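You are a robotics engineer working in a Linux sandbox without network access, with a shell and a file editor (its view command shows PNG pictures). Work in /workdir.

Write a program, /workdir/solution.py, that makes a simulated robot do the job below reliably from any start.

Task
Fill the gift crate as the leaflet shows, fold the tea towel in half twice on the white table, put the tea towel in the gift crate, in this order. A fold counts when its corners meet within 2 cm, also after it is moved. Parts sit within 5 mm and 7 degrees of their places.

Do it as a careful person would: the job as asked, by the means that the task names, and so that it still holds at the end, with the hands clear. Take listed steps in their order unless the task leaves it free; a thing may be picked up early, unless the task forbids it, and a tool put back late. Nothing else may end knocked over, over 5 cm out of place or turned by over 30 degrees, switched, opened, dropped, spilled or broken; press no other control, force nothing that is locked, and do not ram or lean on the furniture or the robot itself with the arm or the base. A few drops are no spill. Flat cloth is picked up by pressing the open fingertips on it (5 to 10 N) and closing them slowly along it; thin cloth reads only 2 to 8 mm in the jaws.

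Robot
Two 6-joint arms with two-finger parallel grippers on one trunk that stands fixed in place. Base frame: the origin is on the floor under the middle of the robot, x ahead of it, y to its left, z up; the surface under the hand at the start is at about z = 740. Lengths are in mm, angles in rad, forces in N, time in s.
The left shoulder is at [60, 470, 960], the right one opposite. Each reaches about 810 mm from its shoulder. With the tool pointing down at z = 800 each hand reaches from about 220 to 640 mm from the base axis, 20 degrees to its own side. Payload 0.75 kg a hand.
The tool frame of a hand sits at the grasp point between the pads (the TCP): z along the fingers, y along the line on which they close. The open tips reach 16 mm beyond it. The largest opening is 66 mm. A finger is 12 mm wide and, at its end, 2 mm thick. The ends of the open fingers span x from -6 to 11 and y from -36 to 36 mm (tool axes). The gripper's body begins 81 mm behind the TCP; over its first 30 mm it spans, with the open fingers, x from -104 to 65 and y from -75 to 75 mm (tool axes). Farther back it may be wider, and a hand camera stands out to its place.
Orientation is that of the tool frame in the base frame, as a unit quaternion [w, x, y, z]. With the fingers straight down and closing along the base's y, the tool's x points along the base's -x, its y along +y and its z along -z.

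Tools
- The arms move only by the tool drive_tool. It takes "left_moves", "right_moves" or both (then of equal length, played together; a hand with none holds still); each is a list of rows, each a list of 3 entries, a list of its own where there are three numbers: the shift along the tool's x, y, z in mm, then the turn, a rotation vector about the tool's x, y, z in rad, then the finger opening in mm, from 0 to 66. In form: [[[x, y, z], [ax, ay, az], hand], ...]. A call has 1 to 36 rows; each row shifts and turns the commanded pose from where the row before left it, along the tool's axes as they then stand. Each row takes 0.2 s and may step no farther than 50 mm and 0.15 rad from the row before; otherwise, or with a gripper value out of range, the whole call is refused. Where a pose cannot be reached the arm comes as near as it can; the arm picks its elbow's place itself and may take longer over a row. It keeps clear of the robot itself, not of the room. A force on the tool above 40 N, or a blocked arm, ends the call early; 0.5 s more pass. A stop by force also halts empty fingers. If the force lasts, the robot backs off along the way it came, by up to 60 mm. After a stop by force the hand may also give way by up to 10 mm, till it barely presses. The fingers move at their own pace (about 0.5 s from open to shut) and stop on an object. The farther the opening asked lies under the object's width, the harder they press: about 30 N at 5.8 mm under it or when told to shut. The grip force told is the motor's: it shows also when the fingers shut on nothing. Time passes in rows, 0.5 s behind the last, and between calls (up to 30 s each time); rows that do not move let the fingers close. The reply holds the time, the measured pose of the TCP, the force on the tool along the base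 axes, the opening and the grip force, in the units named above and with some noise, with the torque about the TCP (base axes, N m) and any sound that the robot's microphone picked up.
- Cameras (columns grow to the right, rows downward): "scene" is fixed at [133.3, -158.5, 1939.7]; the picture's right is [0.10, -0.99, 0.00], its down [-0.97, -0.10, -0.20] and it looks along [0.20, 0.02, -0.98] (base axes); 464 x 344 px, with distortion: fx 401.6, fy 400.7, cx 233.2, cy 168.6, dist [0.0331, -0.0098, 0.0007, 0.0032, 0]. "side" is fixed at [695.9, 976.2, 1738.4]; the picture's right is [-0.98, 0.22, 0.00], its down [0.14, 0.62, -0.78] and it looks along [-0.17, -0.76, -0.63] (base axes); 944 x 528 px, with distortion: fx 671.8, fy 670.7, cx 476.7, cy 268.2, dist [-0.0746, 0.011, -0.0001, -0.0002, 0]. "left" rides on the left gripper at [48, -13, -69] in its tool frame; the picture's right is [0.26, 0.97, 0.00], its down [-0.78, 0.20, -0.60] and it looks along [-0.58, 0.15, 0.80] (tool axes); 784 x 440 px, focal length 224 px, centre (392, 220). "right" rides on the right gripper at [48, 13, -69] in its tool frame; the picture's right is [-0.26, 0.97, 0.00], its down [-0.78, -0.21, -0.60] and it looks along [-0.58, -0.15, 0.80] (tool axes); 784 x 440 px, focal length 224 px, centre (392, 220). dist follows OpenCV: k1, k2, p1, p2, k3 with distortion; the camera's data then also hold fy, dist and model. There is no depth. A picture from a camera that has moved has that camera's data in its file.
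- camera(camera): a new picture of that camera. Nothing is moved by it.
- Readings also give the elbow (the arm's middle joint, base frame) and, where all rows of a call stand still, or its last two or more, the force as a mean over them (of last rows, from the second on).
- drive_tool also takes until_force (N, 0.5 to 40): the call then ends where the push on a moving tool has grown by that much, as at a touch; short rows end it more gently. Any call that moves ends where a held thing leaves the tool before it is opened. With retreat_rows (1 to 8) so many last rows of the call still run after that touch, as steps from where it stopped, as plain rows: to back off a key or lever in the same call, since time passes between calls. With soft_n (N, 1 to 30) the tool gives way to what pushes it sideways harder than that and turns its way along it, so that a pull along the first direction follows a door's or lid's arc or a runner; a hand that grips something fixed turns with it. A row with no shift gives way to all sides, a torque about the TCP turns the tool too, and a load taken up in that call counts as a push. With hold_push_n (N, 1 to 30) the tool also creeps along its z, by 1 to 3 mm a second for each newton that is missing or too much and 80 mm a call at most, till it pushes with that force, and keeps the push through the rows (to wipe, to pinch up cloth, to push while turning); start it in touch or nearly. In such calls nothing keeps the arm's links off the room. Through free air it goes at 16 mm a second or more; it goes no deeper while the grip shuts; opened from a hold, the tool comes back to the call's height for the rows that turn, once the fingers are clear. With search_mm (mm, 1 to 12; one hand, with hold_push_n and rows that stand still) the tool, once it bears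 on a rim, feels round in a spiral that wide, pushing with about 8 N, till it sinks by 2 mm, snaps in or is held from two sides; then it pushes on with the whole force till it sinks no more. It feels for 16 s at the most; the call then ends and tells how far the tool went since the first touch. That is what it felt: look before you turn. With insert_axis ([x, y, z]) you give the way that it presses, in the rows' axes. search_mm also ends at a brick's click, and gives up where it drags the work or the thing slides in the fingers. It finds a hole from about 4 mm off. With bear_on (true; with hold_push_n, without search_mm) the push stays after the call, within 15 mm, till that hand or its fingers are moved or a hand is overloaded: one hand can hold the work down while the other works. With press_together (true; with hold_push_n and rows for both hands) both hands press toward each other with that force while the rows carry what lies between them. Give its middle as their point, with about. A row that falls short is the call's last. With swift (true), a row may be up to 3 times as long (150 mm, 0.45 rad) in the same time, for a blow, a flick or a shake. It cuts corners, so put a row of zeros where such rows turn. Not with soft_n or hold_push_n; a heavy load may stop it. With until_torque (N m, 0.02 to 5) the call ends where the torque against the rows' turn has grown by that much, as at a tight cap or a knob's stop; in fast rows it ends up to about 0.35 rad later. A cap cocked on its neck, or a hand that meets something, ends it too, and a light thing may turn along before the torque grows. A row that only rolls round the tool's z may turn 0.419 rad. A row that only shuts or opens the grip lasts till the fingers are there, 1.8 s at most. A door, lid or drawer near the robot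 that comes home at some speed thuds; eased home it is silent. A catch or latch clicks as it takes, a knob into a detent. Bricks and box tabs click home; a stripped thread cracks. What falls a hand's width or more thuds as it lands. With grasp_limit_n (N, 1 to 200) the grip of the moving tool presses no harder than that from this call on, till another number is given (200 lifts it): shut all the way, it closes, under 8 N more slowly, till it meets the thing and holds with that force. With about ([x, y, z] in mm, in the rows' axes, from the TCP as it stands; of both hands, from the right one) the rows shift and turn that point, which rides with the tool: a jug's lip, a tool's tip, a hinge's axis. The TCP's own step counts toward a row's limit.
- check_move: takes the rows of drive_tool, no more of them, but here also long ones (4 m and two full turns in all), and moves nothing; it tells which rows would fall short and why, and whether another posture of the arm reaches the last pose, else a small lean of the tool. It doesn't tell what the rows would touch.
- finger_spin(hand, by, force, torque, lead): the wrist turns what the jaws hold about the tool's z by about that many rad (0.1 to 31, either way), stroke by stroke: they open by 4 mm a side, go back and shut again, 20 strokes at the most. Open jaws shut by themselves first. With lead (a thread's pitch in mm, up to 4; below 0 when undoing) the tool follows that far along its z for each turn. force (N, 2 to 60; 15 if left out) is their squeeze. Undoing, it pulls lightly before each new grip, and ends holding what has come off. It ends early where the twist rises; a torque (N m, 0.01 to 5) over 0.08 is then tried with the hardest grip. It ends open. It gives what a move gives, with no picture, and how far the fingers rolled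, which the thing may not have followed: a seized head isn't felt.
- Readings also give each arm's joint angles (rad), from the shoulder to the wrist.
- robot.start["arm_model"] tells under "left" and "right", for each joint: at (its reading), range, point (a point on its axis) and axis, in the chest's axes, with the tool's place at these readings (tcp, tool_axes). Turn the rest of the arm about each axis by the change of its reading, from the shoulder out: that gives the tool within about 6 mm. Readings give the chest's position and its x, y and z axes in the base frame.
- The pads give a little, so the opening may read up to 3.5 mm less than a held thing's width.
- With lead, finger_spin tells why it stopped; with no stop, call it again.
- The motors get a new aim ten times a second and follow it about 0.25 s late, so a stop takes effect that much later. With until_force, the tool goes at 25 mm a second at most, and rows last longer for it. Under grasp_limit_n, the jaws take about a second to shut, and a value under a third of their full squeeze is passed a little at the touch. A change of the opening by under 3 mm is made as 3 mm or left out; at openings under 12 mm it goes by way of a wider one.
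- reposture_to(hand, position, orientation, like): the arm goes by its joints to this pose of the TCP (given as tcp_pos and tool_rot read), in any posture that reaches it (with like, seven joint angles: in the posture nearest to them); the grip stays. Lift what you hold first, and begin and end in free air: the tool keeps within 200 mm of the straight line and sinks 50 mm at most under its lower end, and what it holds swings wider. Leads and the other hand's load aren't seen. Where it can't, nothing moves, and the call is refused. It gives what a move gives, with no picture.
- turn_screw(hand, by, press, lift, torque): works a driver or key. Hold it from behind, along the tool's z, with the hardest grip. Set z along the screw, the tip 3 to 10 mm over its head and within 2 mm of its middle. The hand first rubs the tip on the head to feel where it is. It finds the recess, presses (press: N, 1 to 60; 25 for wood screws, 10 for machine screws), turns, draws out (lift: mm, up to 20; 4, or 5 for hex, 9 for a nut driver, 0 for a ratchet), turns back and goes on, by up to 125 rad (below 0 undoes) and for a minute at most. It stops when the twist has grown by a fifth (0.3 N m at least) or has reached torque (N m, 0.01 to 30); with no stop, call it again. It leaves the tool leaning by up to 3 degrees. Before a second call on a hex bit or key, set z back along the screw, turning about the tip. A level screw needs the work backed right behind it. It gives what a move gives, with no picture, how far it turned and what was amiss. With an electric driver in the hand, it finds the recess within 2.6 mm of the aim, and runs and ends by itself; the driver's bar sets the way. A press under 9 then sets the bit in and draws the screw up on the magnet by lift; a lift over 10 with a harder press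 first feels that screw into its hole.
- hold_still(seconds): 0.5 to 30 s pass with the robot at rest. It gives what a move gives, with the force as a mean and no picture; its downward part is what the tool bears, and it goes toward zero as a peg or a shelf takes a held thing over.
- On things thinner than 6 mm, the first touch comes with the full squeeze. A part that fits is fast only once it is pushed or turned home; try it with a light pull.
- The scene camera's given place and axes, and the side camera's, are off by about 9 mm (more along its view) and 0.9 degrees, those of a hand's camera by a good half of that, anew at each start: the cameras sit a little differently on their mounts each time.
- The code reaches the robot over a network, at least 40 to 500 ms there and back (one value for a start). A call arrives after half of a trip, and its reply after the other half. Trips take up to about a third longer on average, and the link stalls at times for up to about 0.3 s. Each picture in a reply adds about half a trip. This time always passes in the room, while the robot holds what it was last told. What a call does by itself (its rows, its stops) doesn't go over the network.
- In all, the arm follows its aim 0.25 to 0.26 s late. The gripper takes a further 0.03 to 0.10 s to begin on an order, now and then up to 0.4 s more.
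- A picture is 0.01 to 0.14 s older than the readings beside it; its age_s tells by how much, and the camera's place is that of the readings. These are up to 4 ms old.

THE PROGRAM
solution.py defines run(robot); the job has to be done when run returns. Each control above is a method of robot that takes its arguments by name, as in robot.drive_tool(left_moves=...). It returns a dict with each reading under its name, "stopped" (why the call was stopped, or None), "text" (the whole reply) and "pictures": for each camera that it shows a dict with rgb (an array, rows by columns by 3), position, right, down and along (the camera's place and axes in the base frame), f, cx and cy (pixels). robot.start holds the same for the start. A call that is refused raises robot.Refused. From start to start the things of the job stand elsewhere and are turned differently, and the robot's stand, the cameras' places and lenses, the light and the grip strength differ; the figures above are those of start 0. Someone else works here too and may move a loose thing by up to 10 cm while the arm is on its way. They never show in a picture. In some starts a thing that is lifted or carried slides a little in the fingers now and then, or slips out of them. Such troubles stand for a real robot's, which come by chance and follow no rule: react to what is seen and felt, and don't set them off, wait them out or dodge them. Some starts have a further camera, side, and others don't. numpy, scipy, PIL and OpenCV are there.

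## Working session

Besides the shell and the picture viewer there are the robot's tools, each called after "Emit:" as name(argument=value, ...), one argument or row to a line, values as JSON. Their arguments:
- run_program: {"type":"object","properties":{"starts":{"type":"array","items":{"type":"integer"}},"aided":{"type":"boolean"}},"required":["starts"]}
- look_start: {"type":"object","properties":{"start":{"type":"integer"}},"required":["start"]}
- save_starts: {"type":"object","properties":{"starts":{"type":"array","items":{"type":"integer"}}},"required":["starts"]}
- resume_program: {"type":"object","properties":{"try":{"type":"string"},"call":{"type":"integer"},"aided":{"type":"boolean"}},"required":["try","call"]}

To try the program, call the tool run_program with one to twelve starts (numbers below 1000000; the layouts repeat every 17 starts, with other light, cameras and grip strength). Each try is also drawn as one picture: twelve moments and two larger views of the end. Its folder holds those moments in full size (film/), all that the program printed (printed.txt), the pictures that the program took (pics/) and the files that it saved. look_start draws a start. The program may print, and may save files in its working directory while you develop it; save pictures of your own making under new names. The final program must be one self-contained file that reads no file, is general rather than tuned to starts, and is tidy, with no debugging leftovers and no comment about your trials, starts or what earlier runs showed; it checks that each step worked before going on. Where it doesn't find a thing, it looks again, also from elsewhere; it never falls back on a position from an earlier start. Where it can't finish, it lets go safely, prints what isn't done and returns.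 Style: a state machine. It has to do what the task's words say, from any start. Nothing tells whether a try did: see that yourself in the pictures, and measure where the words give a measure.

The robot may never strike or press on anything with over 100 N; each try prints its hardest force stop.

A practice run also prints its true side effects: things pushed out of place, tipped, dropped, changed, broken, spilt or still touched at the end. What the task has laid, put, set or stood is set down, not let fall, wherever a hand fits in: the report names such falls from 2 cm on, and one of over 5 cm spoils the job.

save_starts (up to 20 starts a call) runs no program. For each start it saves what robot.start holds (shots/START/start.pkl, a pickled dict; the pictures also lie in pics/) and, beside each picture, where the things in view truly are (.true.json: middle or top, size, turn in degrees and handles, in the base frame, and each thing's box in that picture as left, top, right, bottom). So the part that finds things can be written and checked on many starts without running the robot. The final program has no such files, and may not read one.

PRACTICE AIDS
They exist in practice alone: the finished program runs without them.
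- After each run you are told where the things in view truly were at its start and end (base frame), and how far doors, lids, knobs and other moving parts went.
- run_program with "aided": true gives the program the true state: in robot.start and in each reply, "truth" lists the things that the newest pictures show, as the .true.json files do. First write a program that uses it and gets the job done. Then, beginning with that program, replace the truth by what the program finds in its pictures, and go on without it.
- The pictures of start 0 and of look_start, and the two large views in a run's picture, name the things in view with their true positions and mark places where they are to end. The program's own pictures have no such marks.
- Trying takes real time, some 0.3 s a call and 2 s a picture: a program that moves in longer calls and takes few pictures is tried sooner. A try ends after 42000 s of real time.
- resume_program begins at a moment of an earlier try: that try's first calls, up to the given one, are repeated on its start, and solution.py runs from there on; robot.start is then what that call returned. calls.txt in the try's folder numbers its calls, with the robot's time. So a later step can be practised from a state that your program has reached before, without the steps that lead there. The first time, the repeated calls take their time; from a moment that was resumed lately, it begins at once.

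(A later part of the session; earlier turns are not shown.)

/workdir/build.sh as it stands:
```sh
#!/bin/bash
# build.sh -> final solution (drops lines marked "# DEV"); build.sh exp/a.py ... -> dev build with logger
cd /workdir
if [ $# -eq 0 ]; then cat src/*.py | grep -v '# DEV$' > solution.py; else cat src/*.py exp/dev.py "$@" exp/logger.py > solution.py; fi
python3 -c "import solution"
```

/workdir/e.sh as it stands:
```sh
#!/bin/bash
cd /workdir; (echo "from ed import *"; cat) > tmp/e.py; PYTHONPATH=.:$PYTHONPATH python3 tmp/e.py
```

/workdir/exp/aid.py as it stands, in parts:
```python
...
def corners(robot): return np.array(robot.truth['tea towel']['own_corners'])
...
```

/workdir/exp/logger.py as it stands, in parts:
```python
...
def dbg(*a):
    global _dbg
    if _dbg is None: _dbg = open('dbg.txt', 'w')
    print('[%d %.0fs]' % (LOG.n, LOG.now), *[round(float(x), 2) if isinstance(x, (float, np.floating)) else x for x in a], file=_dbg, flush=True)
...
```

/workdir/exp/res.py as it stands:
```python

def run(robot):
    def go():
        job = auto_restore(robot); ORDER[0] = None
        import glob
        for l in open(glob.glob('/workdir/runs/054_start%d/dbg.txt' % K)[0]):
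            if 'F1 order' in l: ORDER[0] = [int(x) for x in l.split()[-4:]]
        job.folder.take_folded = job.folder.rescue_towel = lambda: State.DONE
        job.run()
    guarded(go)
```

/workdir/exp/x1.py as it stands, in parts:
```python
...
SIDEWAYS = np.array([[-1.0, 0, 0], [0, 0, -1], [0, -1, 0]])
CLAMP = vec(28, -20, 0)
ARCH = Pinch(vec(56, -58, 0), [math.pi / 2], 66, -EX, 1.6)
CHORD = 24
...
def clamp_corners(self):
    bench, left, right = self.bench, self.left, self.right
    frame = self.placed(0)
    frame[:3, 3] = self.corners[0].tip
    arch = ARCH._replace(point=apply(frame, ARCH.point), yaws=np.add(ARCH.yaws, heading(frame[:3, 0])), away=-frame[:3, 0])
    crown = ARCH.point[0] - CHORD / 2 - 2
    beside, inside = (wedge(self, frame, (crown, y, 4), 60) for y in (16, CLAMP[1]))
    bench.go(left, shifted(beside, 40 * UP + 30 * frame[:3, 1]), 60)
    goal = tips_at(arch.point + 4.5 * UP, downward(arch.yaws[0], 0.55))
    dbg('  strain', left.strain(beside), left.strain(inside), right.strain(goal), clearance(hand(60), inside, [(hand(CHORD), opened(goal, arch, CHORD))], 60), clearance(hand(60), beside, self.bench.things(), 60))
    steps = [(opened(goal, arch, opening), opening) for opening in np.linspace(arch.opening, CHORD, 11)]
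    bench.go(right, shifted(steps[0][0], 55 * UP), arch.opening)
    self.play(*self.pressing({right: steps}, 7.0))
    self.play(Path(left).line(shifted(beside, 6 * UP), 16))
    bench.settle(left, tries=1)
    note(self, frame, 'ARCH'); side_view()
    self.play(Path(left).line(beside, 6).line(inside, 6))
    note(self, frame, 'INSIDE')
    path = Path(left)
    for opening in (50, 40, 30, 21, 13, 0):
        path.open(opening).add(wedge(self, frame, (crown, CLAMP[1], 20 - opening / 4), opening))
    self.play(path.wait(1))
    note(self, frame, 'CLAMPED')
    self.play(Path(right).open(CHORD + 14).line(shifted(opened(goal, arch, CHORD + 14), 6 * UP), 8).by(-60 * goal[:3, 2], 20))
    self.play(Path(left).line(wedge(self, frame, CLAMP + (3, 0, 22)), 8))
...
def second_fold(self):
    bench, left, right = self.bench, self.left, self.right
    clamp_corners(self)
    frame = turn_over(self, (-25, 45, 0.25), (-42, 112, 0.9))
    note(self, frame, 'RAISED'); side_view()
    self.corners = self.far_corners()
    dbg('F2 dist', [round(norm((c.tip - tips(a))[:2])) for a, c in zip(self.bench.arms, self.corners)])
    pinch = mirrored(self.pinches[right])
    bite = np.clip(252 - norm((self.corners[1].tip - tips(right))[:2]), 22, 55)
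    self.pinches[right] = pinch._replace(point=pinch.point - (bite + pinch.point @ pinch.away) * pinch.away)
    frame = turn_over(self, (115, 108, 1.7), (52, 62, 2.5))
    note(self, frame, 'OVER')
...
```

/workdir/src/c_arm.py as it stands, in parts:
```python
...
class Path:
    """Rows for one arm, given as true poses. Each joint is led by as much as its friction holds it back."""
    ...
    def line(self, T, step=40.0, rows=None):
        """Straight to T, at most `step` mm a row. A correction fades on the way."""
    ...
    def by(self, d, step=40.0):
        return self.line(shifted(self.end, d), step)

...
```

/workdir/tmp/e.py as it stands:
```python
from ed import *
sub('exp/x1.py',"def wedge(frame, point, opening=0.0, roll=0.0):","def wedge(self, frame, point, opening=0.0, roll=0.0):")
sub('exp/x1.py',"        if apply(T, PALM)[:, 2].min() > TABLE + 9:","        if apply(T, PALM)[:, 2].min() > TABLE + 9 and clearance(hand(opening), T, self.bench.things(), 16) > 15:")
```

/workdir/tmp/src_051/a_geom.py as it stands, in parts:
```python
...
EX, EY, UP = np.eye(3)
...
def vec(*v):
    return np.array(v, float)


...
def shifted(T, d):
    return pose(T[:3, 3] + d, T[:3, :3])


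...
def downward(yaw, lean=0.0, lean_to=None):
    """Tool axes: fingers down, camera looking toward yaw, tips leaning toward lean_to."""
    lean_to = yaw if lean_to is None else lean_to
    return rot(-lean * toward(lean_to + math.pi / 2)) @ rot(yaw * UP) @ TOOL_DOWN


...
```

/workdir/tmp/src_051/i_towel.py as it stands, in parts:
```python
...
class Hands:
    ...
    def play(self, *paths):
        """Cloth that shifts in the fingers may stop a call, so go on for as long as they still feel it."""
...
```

```bash
cd /workdir; cat > dd.sh <<'E'
#!/bin/bash
# dd.sh RUN [pattern]: debug lines without corner arrays
for r in runs/$1*; do sed -E 's/\[ *-?[0-9]+\. +-?[0-9]+\. +-?[0-9]+\. *\] ?//g; s/np\.[a-z0-9]+//g; s/, /,/g; s/ +/ /g' $r/dbg.txt | grep -v " off \| route " | grep -E "${2:-.}" | sed "s/^/${r##*start} /" | cut -c1-${W:-230}; done
E
chmod +x dd.sh; ./dd.sh 055
```

```text
178 [0 507s] restored /workdir/runs/054_start178/cp.pkl 403
178 [1 507s] == TURN_TOWEL
178 [1 507s] shove 0.56 0.09 60
178 [6 524s] SHOVED left (-4,-3,1) right (2,-2,3)
178 [8 526s] corner left True [262. 84.] -38 2 true 
178 [10 528s] corner right True [ 284. -106.] 52 3 true 
178 [10 528s] == SECOND_FOLD
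178 [11 532s] strain 1.34 1.37 0.29 11.18 44.08
178 [19 541s] ARCH [59.8,22.9] [ 0.4 2.4 -1.3] [-0.8 5.2 6.5] (288,5,2) (283,4,3) (3,-18,7) (4,-18,1) left (-5,-1,1) right (-1,0,6)
178 [23 544s] INSIDE [59.8,22.7] [ 6.5 5.3 -1.7] [-0.5 5.4 6.5] (288,5,2) (283,4,3) (6,-17,6) (5,-19,1) left (-5,-1,1) right (1,2,5)
178 [26 546s] CLAMPED [1.9,22.9] [ 1.5 0.5 -1.8] [-0.4 5.4 6.6] (288,5,2) (283,4,3) (5,-8,24) (3,-26,1) left (-5,-1,1) right (-1,18,23)
178 [30 549s] FREED [1.9,37.8] [ 1.9 1.8 -2.2] [ 0.1 0.6 -0.1] (288,5,1) (284,4,3) (-6,-2,21) (-5,-12,1) left (-4,-1,2) right (-2,10,20)
178 [30 549s] aim ('right',array([320.,-71.,743.]),97,7)
178 [34 556s] pressed (8.2,20.6,array([-6., 3.,-0.]),10) 
178 [35 558s] STOP stopped in row 3 (right hand): the held thing left the tool; the commanded pose is now the measured one
178 [38 560s] lifted [3.1] 
178 [38 560s] stop -25 1.53 [-0.86 0.63 2.33 -2.45 1.01 1.23] 25
178 [38 560s] stop -42 1.54 [-0.9 0.45 2.43 -2.48 1.07 0.55] -2
178 [38 560s] TROUBLE SECOND_FOLD the hands cannot get there
178 [41 560s] == RESCUE_TOWEL
```

```bash
cd /workdir && ls runs/055_start178/im; python tmp/pick.py 055_start178 3 0.8 8 17 18 19 22 23 25 26 29; cat tmp/pick.py
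```

```text
001_scene.png
008_left.png
010_right.png
018_left.png
019_right.png
020_side.png
022_left.png
023_right.png
025_left.png
026_right.png
029_left.png
030_right.png
038_right.png
039_left.png
040_right.png
041_scene.png
"pick.py RUNPREFIX ncols scale n n n ... -> tmp/a.png"
import cv2,numpy as np,glob,sys
run=glob.glob('runs/%s*'%sys.argv[1])[0];nc=int(sys.argv[2]);k=float(sys.argv[3]);a=[]
for n in sys.argv[4:]:
    if '_' in n: run=glob.glob('runs/%s*'%n)[0];continue
    lo,hi=(list(map(int,n.split('-')))*2)[:2] if '-' not in n else map(int,n.split('-'))
    for i in range(lo,hi+1):
        for fn in glob.glob(run+'/im/%03d_*.png'%i):
            x=cv2.imread(fn);s=min(784*k/x.shape[1],440*k/x.shape[0]);x=cv2.resize(x,None,fx=s,fy=s,interpolation=cv2.INTER_AREA)
            t=np.zeros((int(440*k)+1,int(784*k)+1,3),np.uint8);t[:x.shape[0],:x.shape[1]]=x
            cv2.putText(t,run.split('start')[-1]+':'+fn.split('/')[-1][:-4],(3,14),0,.5,(0,255,255),1);a.append(t)
while len(a)%nc:a.append(a[0]*0)
cv2.imwrite('tmp/a.png',np.vstack([np.hstack(a[i:i+nc]) for i in range(0,len(a),nc)]))
```

View /workdir/tmp/a.png

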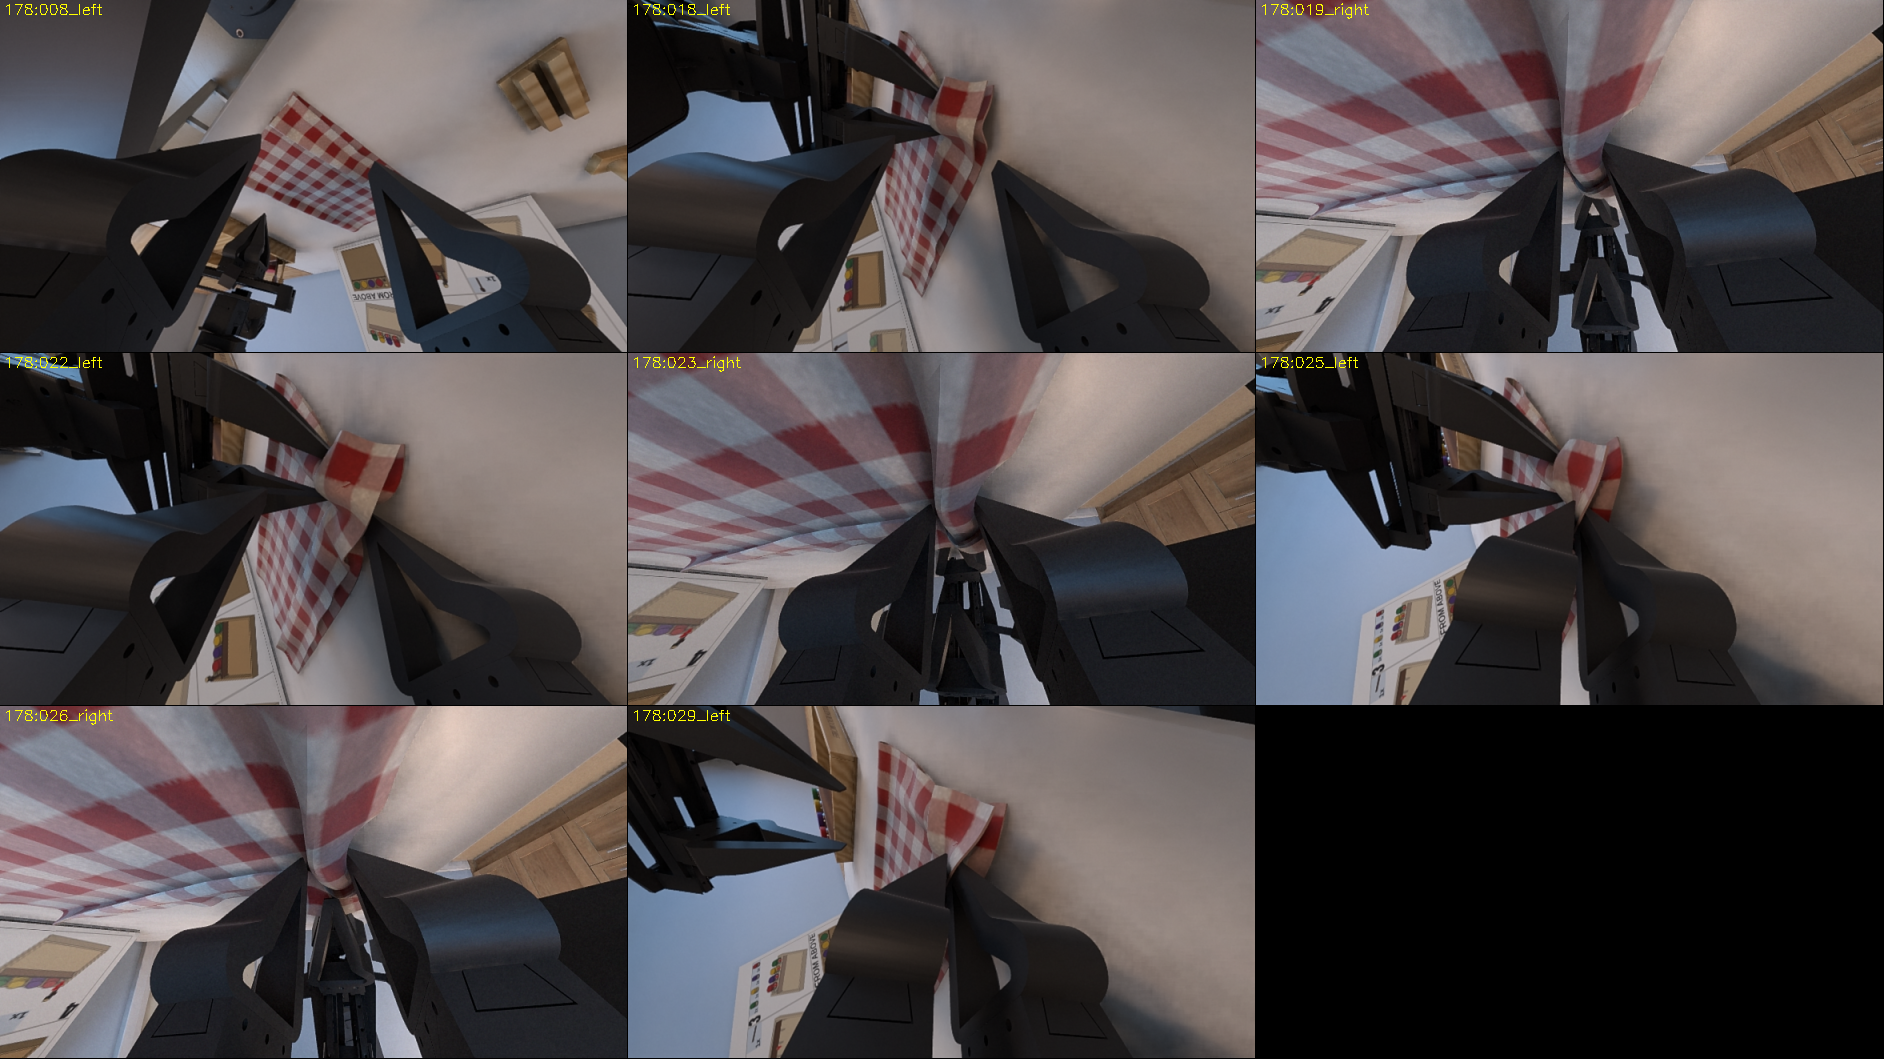

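```bash
cd /workdir && cat > tmp/zm.py <<'E'
"zm.py ncols k x0 x1 y0 y1 rot RUN n ... -> zoomed crops"
import cv2,numpy as np,glob,sys
nc=int(sys.argv[1]);k=float(sys.argv[2]);x0,x1,y0,y1,ro=map(int,sys.argv[3:8]);a=[]
for n in sys.argv[8:]:
    if '_' in n: run=glob.glob('runs/%s*'%n)[0];continue
    fn=glob.glob(run+'/im/%03d_*.png'%int(n))[0];x=cv2.imread(fn);g=min(2,220/np.percentile(x,95))
    x=cv2.resize(np.rot90(np.clip(x[y0:y1,x0:x1]*g,0,255).astype(np.uint8),ro).copy(),None,fx=k,fy=k,interpolation=cv2.INTER_CUBIC)
    cv2.putText(x,run.split('start')[-1]+':'+n,(3,14),0,.5,(0,255,255),1);a.append(x)
while len(a)%nc:a.append(a[0]*0)
cv2.imwrite('tmp/a.png',np.vstack([np.hstack(a[i:i+nc]) for i in range(0,len(a),nc)]))
E
python tmp/zm.py 2 2.6 340 520 60 330 3 055_start178 18 22 25 29
```

```text
(no output)
```

View /workdir/tmp/a.png

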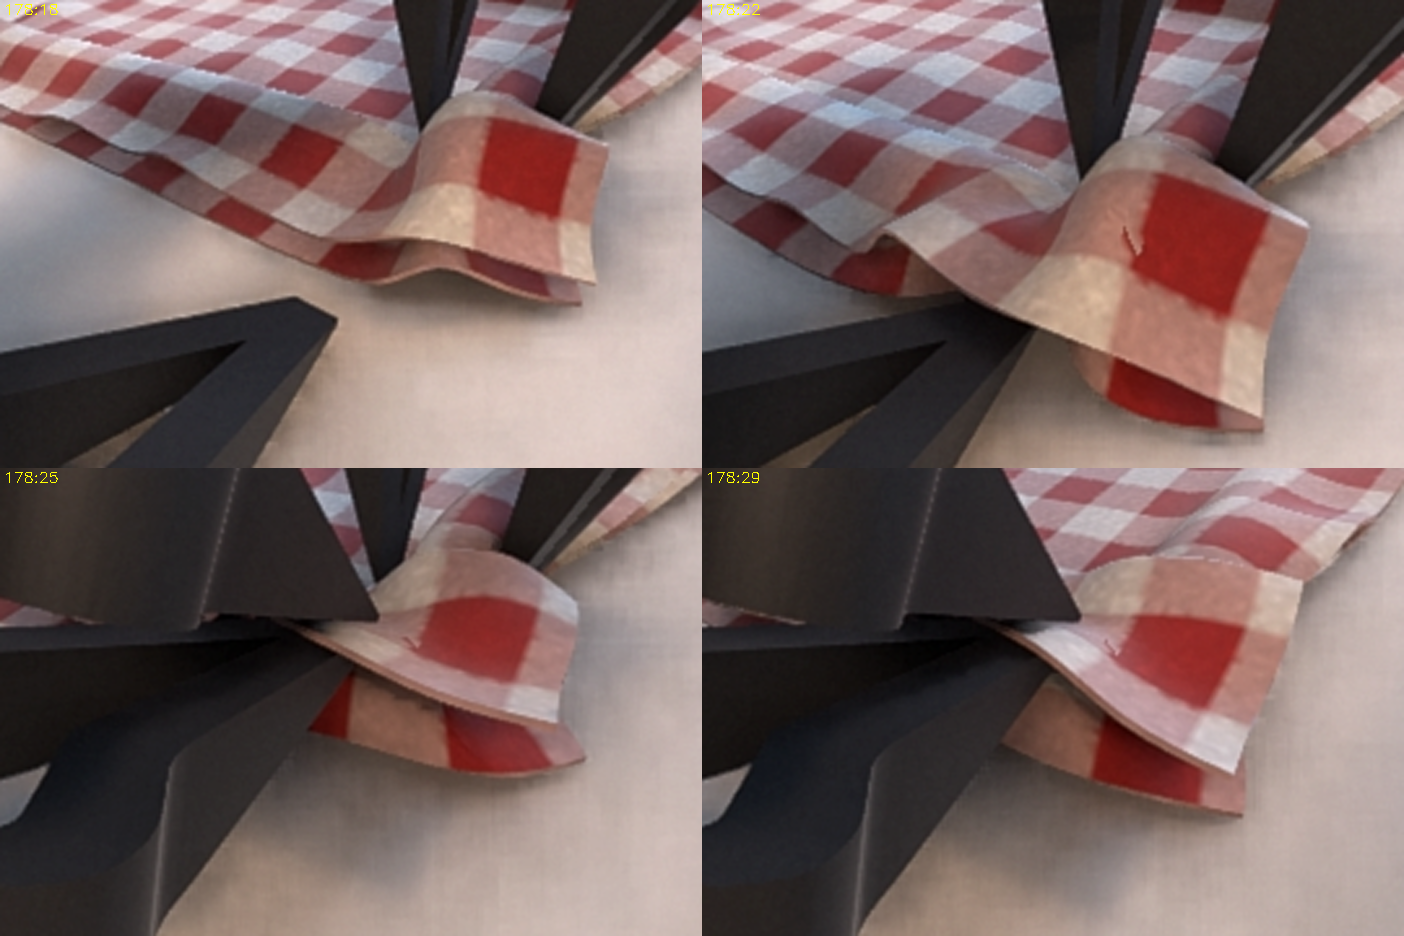

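```bash
cd /workdir && ./e.sh <<'E'
sub('exp/x1.py',"vec(56, -58, 0)","vec(56, -30, 0)")
sub('exp/x1.py',"downward(arch.yaws[0], 0.55)","downward(arch.yaws[0], 0.7)")
sub('exp/x1.py',"CLAMP = vec(28, -20, 0)","CLAMP = vec(28, -22, 0)")
sub('exp/x1.py',"crown = ARCH.point[0] - CHORD / 2 - 2","crown = ARCH.point[0] - CHORD / 2 - 5")
sub('exp/x1.py',"    self.play(Path(left).line(shifted(beside, 6 * UP), 16))","    self.play(Path(left).line(shifted(beside, 4 * UP - 0 * frame[:3, 1]), 16).by(-10 * frame[:3, 1], 5))")
sub('exp/x1.py',"for y in (16, CLAMP[1]))","for y in (22, CLAMP[1]))")
sub('exp/x1.py',"    self.play(Path(left).line(beside, 6).line(inside, 6))","    self.play(Path(left).line(shifted(inside, 2 * UP), 6))")
sub('exp/x1.py',"(-25, 45, 0.25), (-42, 112, 0.9)","(-15, 45, 0.25), (max(-42, 240 - self.corners[0].tip[0]), 112, 0.9)")
E
./build.sh exp/x1.py exp/res.py
```

```text
(no output)
```

Emit:
resume_program(
  try="054_start178",
  call=403,
  aided=true,
)

```text
start 178: the program ran to its end; ended at 614 s after 79 calls; force stops 0; side effects: none; picture: runs/056_start178/film.png
truly, at the start (base frame, mm): gift crate middle [439.0, -323.0, 760.0], turned -102.0 degrees; crate divider middle [429.0, 268.0, 767.0], turned -168.0 degrees; rhubarb sauce jar middle [585.0, -69.0, 768.0], turned -98.0 degrees; chia jam jar middle [735.0, -275.0, 768.0], turned -9.0 degrees; maple syrup jar middle [658.0, -400.0, 768.0], turned -178.0 degrees; chutney jar middle [446.0, -74.0, 768.0], turned 105.0 degrees; jam spoon middle [613.0, 380.0, 804.0], turned -100.0 degrees; syrup dipper middle [603.0, 325.0, 800.0], turned -100.0 degrees; tea towel middle [423.0, 112.0, 761.0], its own corners [[527.0, 140.0, 741.0], [464.0, 181.0, 741.0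], [304.0, 34.0, 741.0], [395.0, 124.0, 776.0]], 19% lying open; white table top [530.0, 0.0, 740.0], turned 90.0 degrees; gift crate top [410.0, -317.0, 746.0], turned 78.0 degrees; slotted block middle [429.0, 268.0, 749.0], turned -78.0 degrees; gift crate leaflet middle [734.0, 36.0, 873.0], turned -90.0 degrees
truly, at the end (base frame, mm): gift crate middle [434.0, -388.0, 760.0], turned -100.0 degrees; crate divider middle [500.0, -401.0, 767.0], turned 80.0 degrees; rhubarb sauce jar middle [543.0, -337.0, 774.0], turned -126.0 degrees; chia jam jar middle [534.0, -395.0, 774.0], turned 101.0 degrees; maple syrup jar middle [525.0, -447.0, 774.0], turned -143.0 degrees; chutney jar middle [516.0, -502.0, 774.0], turned 6.0 degrees; jam spoon middle [537.0, -296.0, 798.0], turned -99.0 degrees; syrup dipper middle [565.0, -304.0, 795.0], turned 19.0 degrees; tea towel middle [436.0, 16.0, 747.0], its own corners [[364.0, -3.0, 763.0], [491.0, 119.0, 742.0], [491.0, 114.0, 743.0], [473.0, 127.0, 749.0]], 24% lying open; white table top [530.0, 0.0, 740.0], turned 90.0 degrees; gift crate top [404.0, -383.0, 746.0], turned 80.0 degrees
began 02:29:40
The crate is filled, and the folded towel lies in it.
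ended 02:37:41 real 481 cpu 4 sim 614.3
```

```bash
cd /workdir && ./dd.sh 056; ls runs/056*/im | tr '\n' ' '; python tmp/zm.py 2 2.6 340 520 60 330 3 056_start178 18 22 25 29
```

```text
178 [0 507s] restored /workdir/runs/054_start178/cp.pkl 403
178 [1 507s] == TURN_TOWEL
178 [1 507s] shove 0.56 0.09 60
178 [6 524s] SHOVED left (-3,-2,1) right (3,-2,3)
178 [8 526s] corner left True [262. 80.] -36 2 true 
178 [10 528s] corner right True [ 288. -111.] 54 3 true 
178 [10 528s] == SECOND_FOLD
178 [11 531s] strain 1.39 1.44 0.54 1.77 44.08
178 [19 542s] ARCH [59.8,24.1] [-0.1 2. -1.5] [0.6 3.9 7.2] (291,6,2) (287,5,3) (25,-2,14) (20,-4,7) left (-4,-2,1) right (5,3,7)
178 [23 544s] INSIDE [59.8,24.6] [ 0.8 1.1 -2.1] [0.8 3.8 7.2] (291,6,2) (288,5,3) (38,-2,22) (16,-13,8) left (-3,-2,1) right (21,14,14)
178 [26 546s] CLAMPED [2.1,23.7] [ 1.3 1.2 -1.5] [1.3 5.2 7.1] (291,6,2) (288,5,3) (32,-4,30) (20,-9,5) left (-3,-2,1) right (11,6,25)
178 [30 549s] FREED [2.1,37.8] [ 1.1 1.2 -2. ] [ 0.3 -1.7 -1.9] (292,6,2) (288,5,3) (23,-4,31) (13,-6,3) left (-4,-2,1) right (10,3,28)
178 [30 549s] aim ('right',array([324.,-76.,743.]),98,7)
178 [34 557s] pressed (8.0,24.3,array([-6., 3.,-0.]),9) 
178 [36 559s] propped 0.3 [7.1]
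178 [38 562s] propped -0.3 [6.7]
178 [41 571s] lifted [4.2] 
178 [41 571s] stop -15 1.54 [-0.86 0.64 2.3 -2.46 0.99 1.22] 30
178 [41 571s] stop -21.59 1.5 [-0.86 0.47 2.38 -2.45 1.04 0.52] 17
178 [41 571s] over 1.5 9.17 [-0.86 0.47 2.38 -2.45 1.04 0.52]
178 [44 575s] RAISED [2.1,4.2] [-1.1 1.6 -3.3] [-0.6 -3.5 -2.2] (230,11,2) (226,9,3) (0,-4,122) (-35,-91,1) left (-4,-2,1) right (23,91,121)
178 [46 575s] corner None True [488. 116.] -122 2 true 
178 [46 575s] corner None False [521. -57.] -175 3 true 
178 [46 575s] F2 dist [228,221]
178 [46 575s] stop 115 1.3 [-0.69 0.54 2.21 -2.28 1. -0.39] 30
178 [46 575s] stop 52 1.13 [-0.57 0.7 2. -2.1 0.93 -1.29] 15
178 [46 575s] over 1.13 21.77 [-0.57 0.7 2. -2.1 0.93 -1.29]
178 [49 581s] OVER [1.9,4.2] [-0. -0.2 -0.1] [ 2. -0.6 2. ] (1,6,1) (-3,5,3) (-73,-5,75) (-195,-107,1) left (-4,-2,2) right (100,123,74)
178 [49 581s] stop 16 1.04 [-0.55 0.74 1.83 -1.8 0.69 -2.08] 16
178 [49 581s] over 1.04 17.21 [-0.55 0.74 1.83 -1.8 0.69 -2.08]
178 [51 584s] corner left True [487. 122.] -123 1 true 
178 [52 584s] corner right True [530. -70.] 143 5 true 
178 [53 584s] HOVER [1.9,4.2] [-1.3 -1.8 1.5] [ 0.2 -0.4 1.3] (1,6,2) (-3,5,3) (-37,-8,43) (-176,-99,15) left (-4,-2,1) right (119,116,28)
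178 [53 584s] stop 0 1.19 [-0.55 0.75 1.76 -1.6 0.58 -2.42] 16
178 [53 584s] over 1.19 18.08 [-0.55 0.75 1.76 -1.6 0.58 -2.42]
178 [56 587s] corner left True [491. 120.] -125 1 true 
178 [57 587s] corner right True [528. -73.] 143 3 true 
178 [58 587s] SET [ 4.53 -2.54 0. ] [1.9,4.2] [-2.3 0. -1. ] [ 1.2 -1.1 -0.8] (4,-5,2) (2,-10,4) (-21,-6,26) (-146,-97,23) left (-1,-5,2) right (102,116,3)
178 [58 587s] stop 0 1.07 [-0.53 0.78 1.74 -1.62 0.64 -2.37] 16
178 [58 587s] over 1.07 15.06 [-0.53 0.78 1.74 -1.62 0.64 -2.37]
178 [61 589s] corner left True [493. 118.] -124 1 true 
178 [62 589s] corner right True [526. -76.] 141 4 true 
178 [63 589s] SET [ 1.4 -1.5 0. ] [1.9,4.2] [-2.4 0.3 0.1] [-0.3 -2.2 -1.2] (2,-3,2) (1,-9,5) (-21,-5,26) (-146,-98,23) left (0,-6,3) right (106,115,3)
178 [65 591s] RIGHT OFF [1.9,30.2] [-2. 0.3 0.2] [ 1.5 -2.7 -0.2] (2,-3,1) (1,-8,3) (-21,-6,27) (-146,-98,24) left (0,-5,2) right (106,114,3)
178 [68 594s] LEFT OFF [13.9,30.2] [-3.9 1.8 -0.4] [ 2.6 -3.6 1.6] (2,-3,2) (1,-8,3) (-14,7,10) (-146,-98,23) left (0,-5,1) right (110,128,-13)
178 [70 602s] patted 0.0 left (0,-5,1) right (109,130,-14)
178 [72 606s] FOLDED [152. 198.] left (0,-5,1) right (109,130,-14)
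178 [74 609s] portrait F2 left 270 [-0.58 -0.82 0. ]
178 [76 610s] portrait F2 left 230 [-0.58 -0.82 0. ]
178 [78 611s] portrait F2 left 165 [-0.58 -0.82 0. ]
178 [79 614s] == TAKE_FOLDED
001_scene.png 008_left.png 010_right.png 018_left.png 019_right.png 020_side.png 022_left.png 023_right.png 025_left.png 026_right.png 029_left.png 030_right.png 036_right.png 038_right.png 041_right.png 043_left.png 044_right.png 045_side.png 046_scene.png 048_left.png 049_right.png 051_left.png 052_right.png 053_scene.png 056_left.png 057_right.png 058_scene.png 061_left.png 062_right.png 063_scene.png 065_left.png 067_left.png 068_right.png 070_right.png 072_scene.png 074_left.png 076_left.png 078_left.png 
```

View /workdir/tmp/a.png

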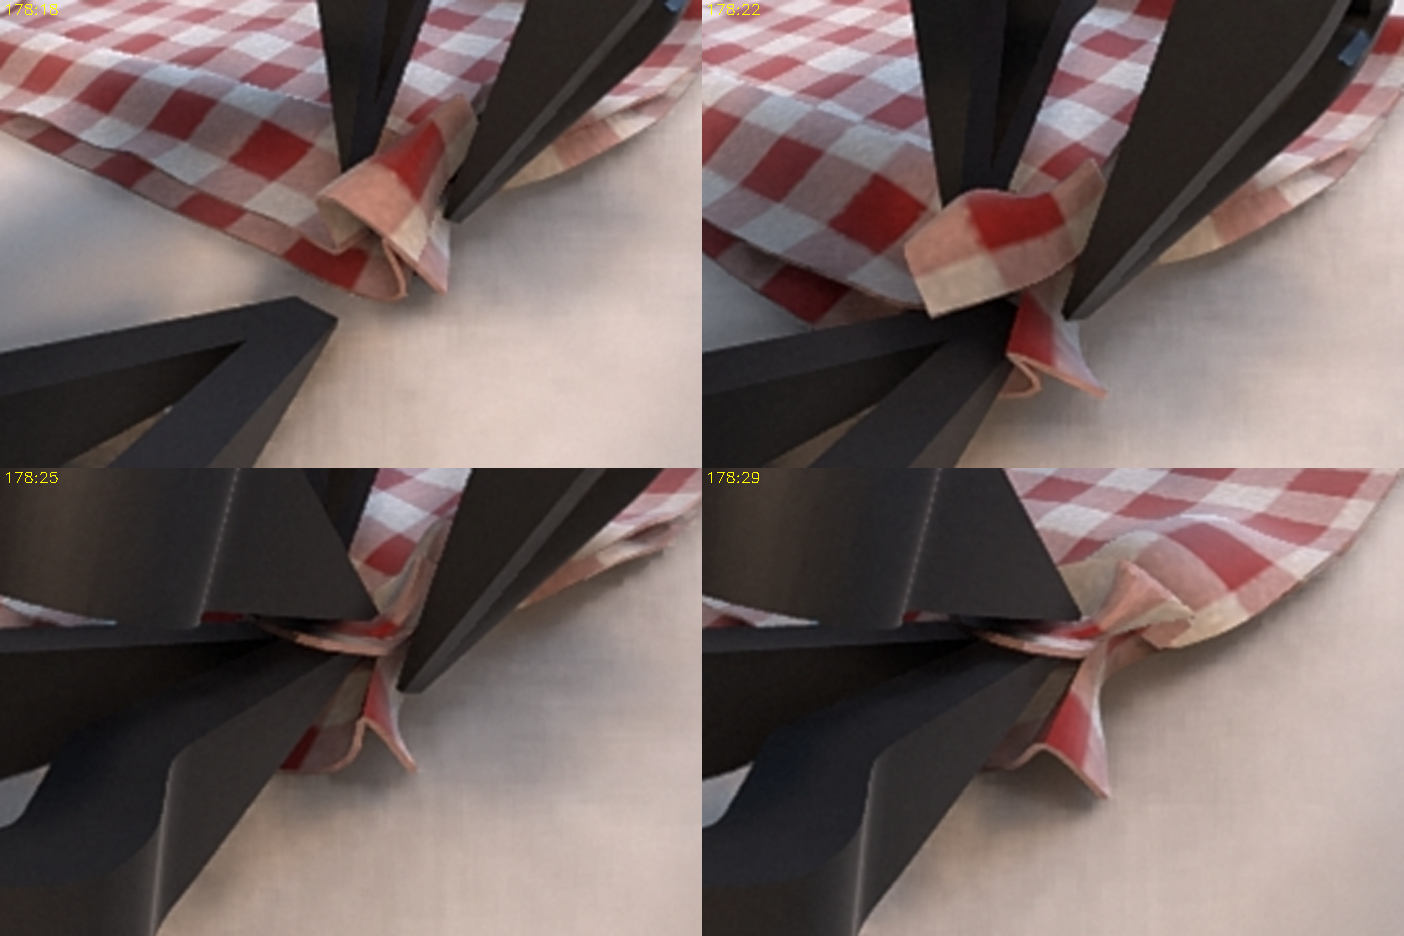

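```bash
cd /workdir; grep -n "def second_fold" -A52 tmp/src_049/i_towel.py | grep -v "^--"; echo ------; grep -n "def unroll" -A32 tmp/src_050/i_towel.py
```

```text
595:    def second_fold(self):
596-        """Draw the towel nearer, and fold it away from the robot."""
597-        self.draw(self.over(-30, 50), self.over(-75, 110), step=14, steady=0.4)
598-        view = self.bench.look()
599-        middle = vec(np.percentile(self.patch(view)[:, 0], 99), (tips(self.left) + tips(self.right))[1] / 2, TABLE)
600-        self.corners = squared(*(self.corner_in(view, corner, 50)[0] for corner in edge(middle, TOWEL_LENGTH / 2, -1)))
601-        self.pinches = {arm: mirrored(pinch) for arm, pinch in self.pinches.items()}
602-        self.draw(self.over(110, 105), self.over(48, 58), step=14, steady=0.4)
603-        self.fold((TOWEL_WIDTH / 2, TOWEL_LENGTH / 2), self.unroll)
604-        return State.TAKE_FOLDED
605-
606-    def entry(self):
607-        """The way into the crate, and the towel's length along it if it is to fit."""
608-        crate = self.bench.crate
609-        turn = max(QUARTERS, key=lambda turn: -(crate @ turn)[1, 0])
610-        return (crate @ turn)[:3, 0], (TOWEL_LENGTH if abs(turn[0, 0]) > 0.5 else TOWEL_WIDTH) / 2
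611-
612-    def take_folded(self):
613-        """Take all four layers at the middle of the folded edge that is to go first."""
614-        bench, arm = self.bench, self.right
615-        bench.follow_crate()
616-        place, (_, length) = self.placed(TOWEL_WIDTH / 2), self.entry()
617-        self.leading, skew = (place[:3, 1], 0.3) if length > TOWEL_WIDTH / 2 else (place[:3, 0], 0)
618-        brink = place[:3, 3] + length / 2 * self.leading
619-        points = bench.towel_points(bench.peek(arm, brink, 200, lean=0.2), near(pose(brink), 60), 1.0, TABLE + 5) - brink
620-        beyond = points[abs(points @ np.cross(UP, self.leading)) < 25] @ self.leading
621-        if len(beyond) < 300 or beyond.max() > 45:
622-            raise Trouble("it is not where it was")
623-        brink += np.percentile(beyond, 99) * self.leading
624-        dbg('  brink', brink.round(), np.percentile(beyond, 99))  # DEV
625-        away = rot(skew * UP) @ self.leading
626-        self.pinch({arm: Pinch(brink - FOURFOLD_BITE * self.leading, [heading(away) + math.pi / 2], 64, away, 3.0)})
627-        if not self.yaws:
628-            raise Trouble("the fingers do not catch it")
629-        return State.STOW
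630-
631-    def stow(self):
632-        """Tow the towel over the table and the crate's rim, so that its layers stay on each other."""
633-        bench, arm = self.bench, self.right
634-        way, length = self.entry()
635-        over_jars = way @ bench.crate[:3, 1] < -0.5
636-        middle = apply(bench.crate, (14 * over_jars, (Crate.SLOT - 3 - Crate.INNER) / 2, 0))
637-        height, bar = (Crate.RIM + 23 * over_jars + length / 6) * UP, 0.65 * (length - FOURFOLD_BITE)
638-        skew, lean = self.yaws[arm] - heading(self.leading), math.acos(-arm.goal[2, 2])
639-
640-        # The towel follows the hand like a trailer, whose axle is to come in line before the crate.
641-        ends = [at_height(tips(arm), TABLE) - bar * self.leading, middle - 180 * way]
642-        axle = CubicHermiteSpline([0, 1], ends, norm(ends[1] - ends[0]) * np.array([self.leading, way]))
643-        for share in (0.15, 0.4, 0.7, 1):
644-            ahead = unit(axle(share, 1))
645-            self.yaws[arm] = heading(ahead) + skew
646-            self.draw([axle(share) + bar * ahead + min(1, 0.6 + share) * height], step=14, steady=lean)
647-            bench.look(arm); dbg('TOW', gaps())  # DEV
------
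253:    def unroll(self, pinches):
254-        """Set down an edge that is rolled up in the fingers. The right hand then pins it for the left to draw it out."""
255-        bench, left, right = self.bench, self.left, self.right
256-        goals, ahead = self.aim(pinches), pinches[left].away
257-        self.play(*glide([Path(arm) for arm in goals], {arm: shifted(T, 6 * UP) for arm, T in goals.items()}, 8))
258-        bench.settle(*goals, tries=1)
259-        [self.bench.look(arm) for arm in goals]; dbg('F2 set', *[g6(gap(arm.goal, arm.pose)) for arm in goals], *own(), stack())  # DEV
260-        tip, inward, yaws, self.yaws = self.corners[0].tip, np.cross(ahead, UP), self.yaws, {}
261-        self.play(Path(right).open(30).by(13 * ahead, 7).by(24 * ahead + 14 * UP, 9).by(55 * UP, 20))
262-        stroke = tips_at(tip - 85 * ahead + 22 * inward + 4 * UP, downward(tool_yaw(left.goal), 0.6))
263-        busy = [(hand(6), left.goal), (hand(0), stroke)]
264-        pins = sorted(self.hold_poses(right, tip - 125 * ahead + 62 * inward + 4 * UP, yaws[right], right.goal), key=lambda pin: pin[0])
265-        for cost, pin in pins:
266-            above = backed(shifted(pin, 30 * UP), 25)
267-            if cost < math.inf and all(clearance(hand(0), T, busy) > 24 and clearance(hand(0), T, self.obstacles()) > 12
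268-                                       for T in (pin, shifted(pin, 20 * UP), above)):
269-                break
270-        else:
271-            raise Trouble("the hands cannot get there")
272-        bench.go(right, above, 0)
273-        self.hover({right: pin})
274-        self.play(Path(right).line(pin, 7).by(push(right, pin, 8, 0 * UP), 5))
275-        bench.look(right); dbg('F2 pinned', right.force, cost, *[(round(tool_yaw(T) / DEG), round(math.acos(-T[2, 2]) / DEG)) for T in (stroke, pin)], stack())  # DEV
276-        self.play(Path(left).open(SLIT).wait(2).by((tip - tips(left)) @ ahead * ahead + 14 * ahead, 6).open(20).by(35 * UP + 10 * ahead, 12))
277-        bench.look(left); dbg('F2 drawn', stack())  # DEV
278-        self.play(Path(left).open(0).by(15 * UP, 8), )
279-        self.play(*glide([Path(left)], {left: shifted(stroke, 45 * UP)}, 25))
280-        path, = self.pressing({left: [(shifted(stroke, along * ahead), 0) for along in range(0, 100, 8)]}, BRUSH)
281-        self.play(path.by(50 * UP, 12))
282-        bench.look(left); dbg('F2 brushed', stack())  # DEV
283-        self.play(Path(right).by(20 * UP, 10).line(above, 20))
284-        bench.go(right, shifted(goals[right], 60 * UP))
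285-        bench.go(left, shifted(goals[left], 60 * UP))
```

```bash
cd /workdir && python tmp/pick.py 056_start178 3 0.8 43 48 56 65 67 74
```

```text
(no output)
```

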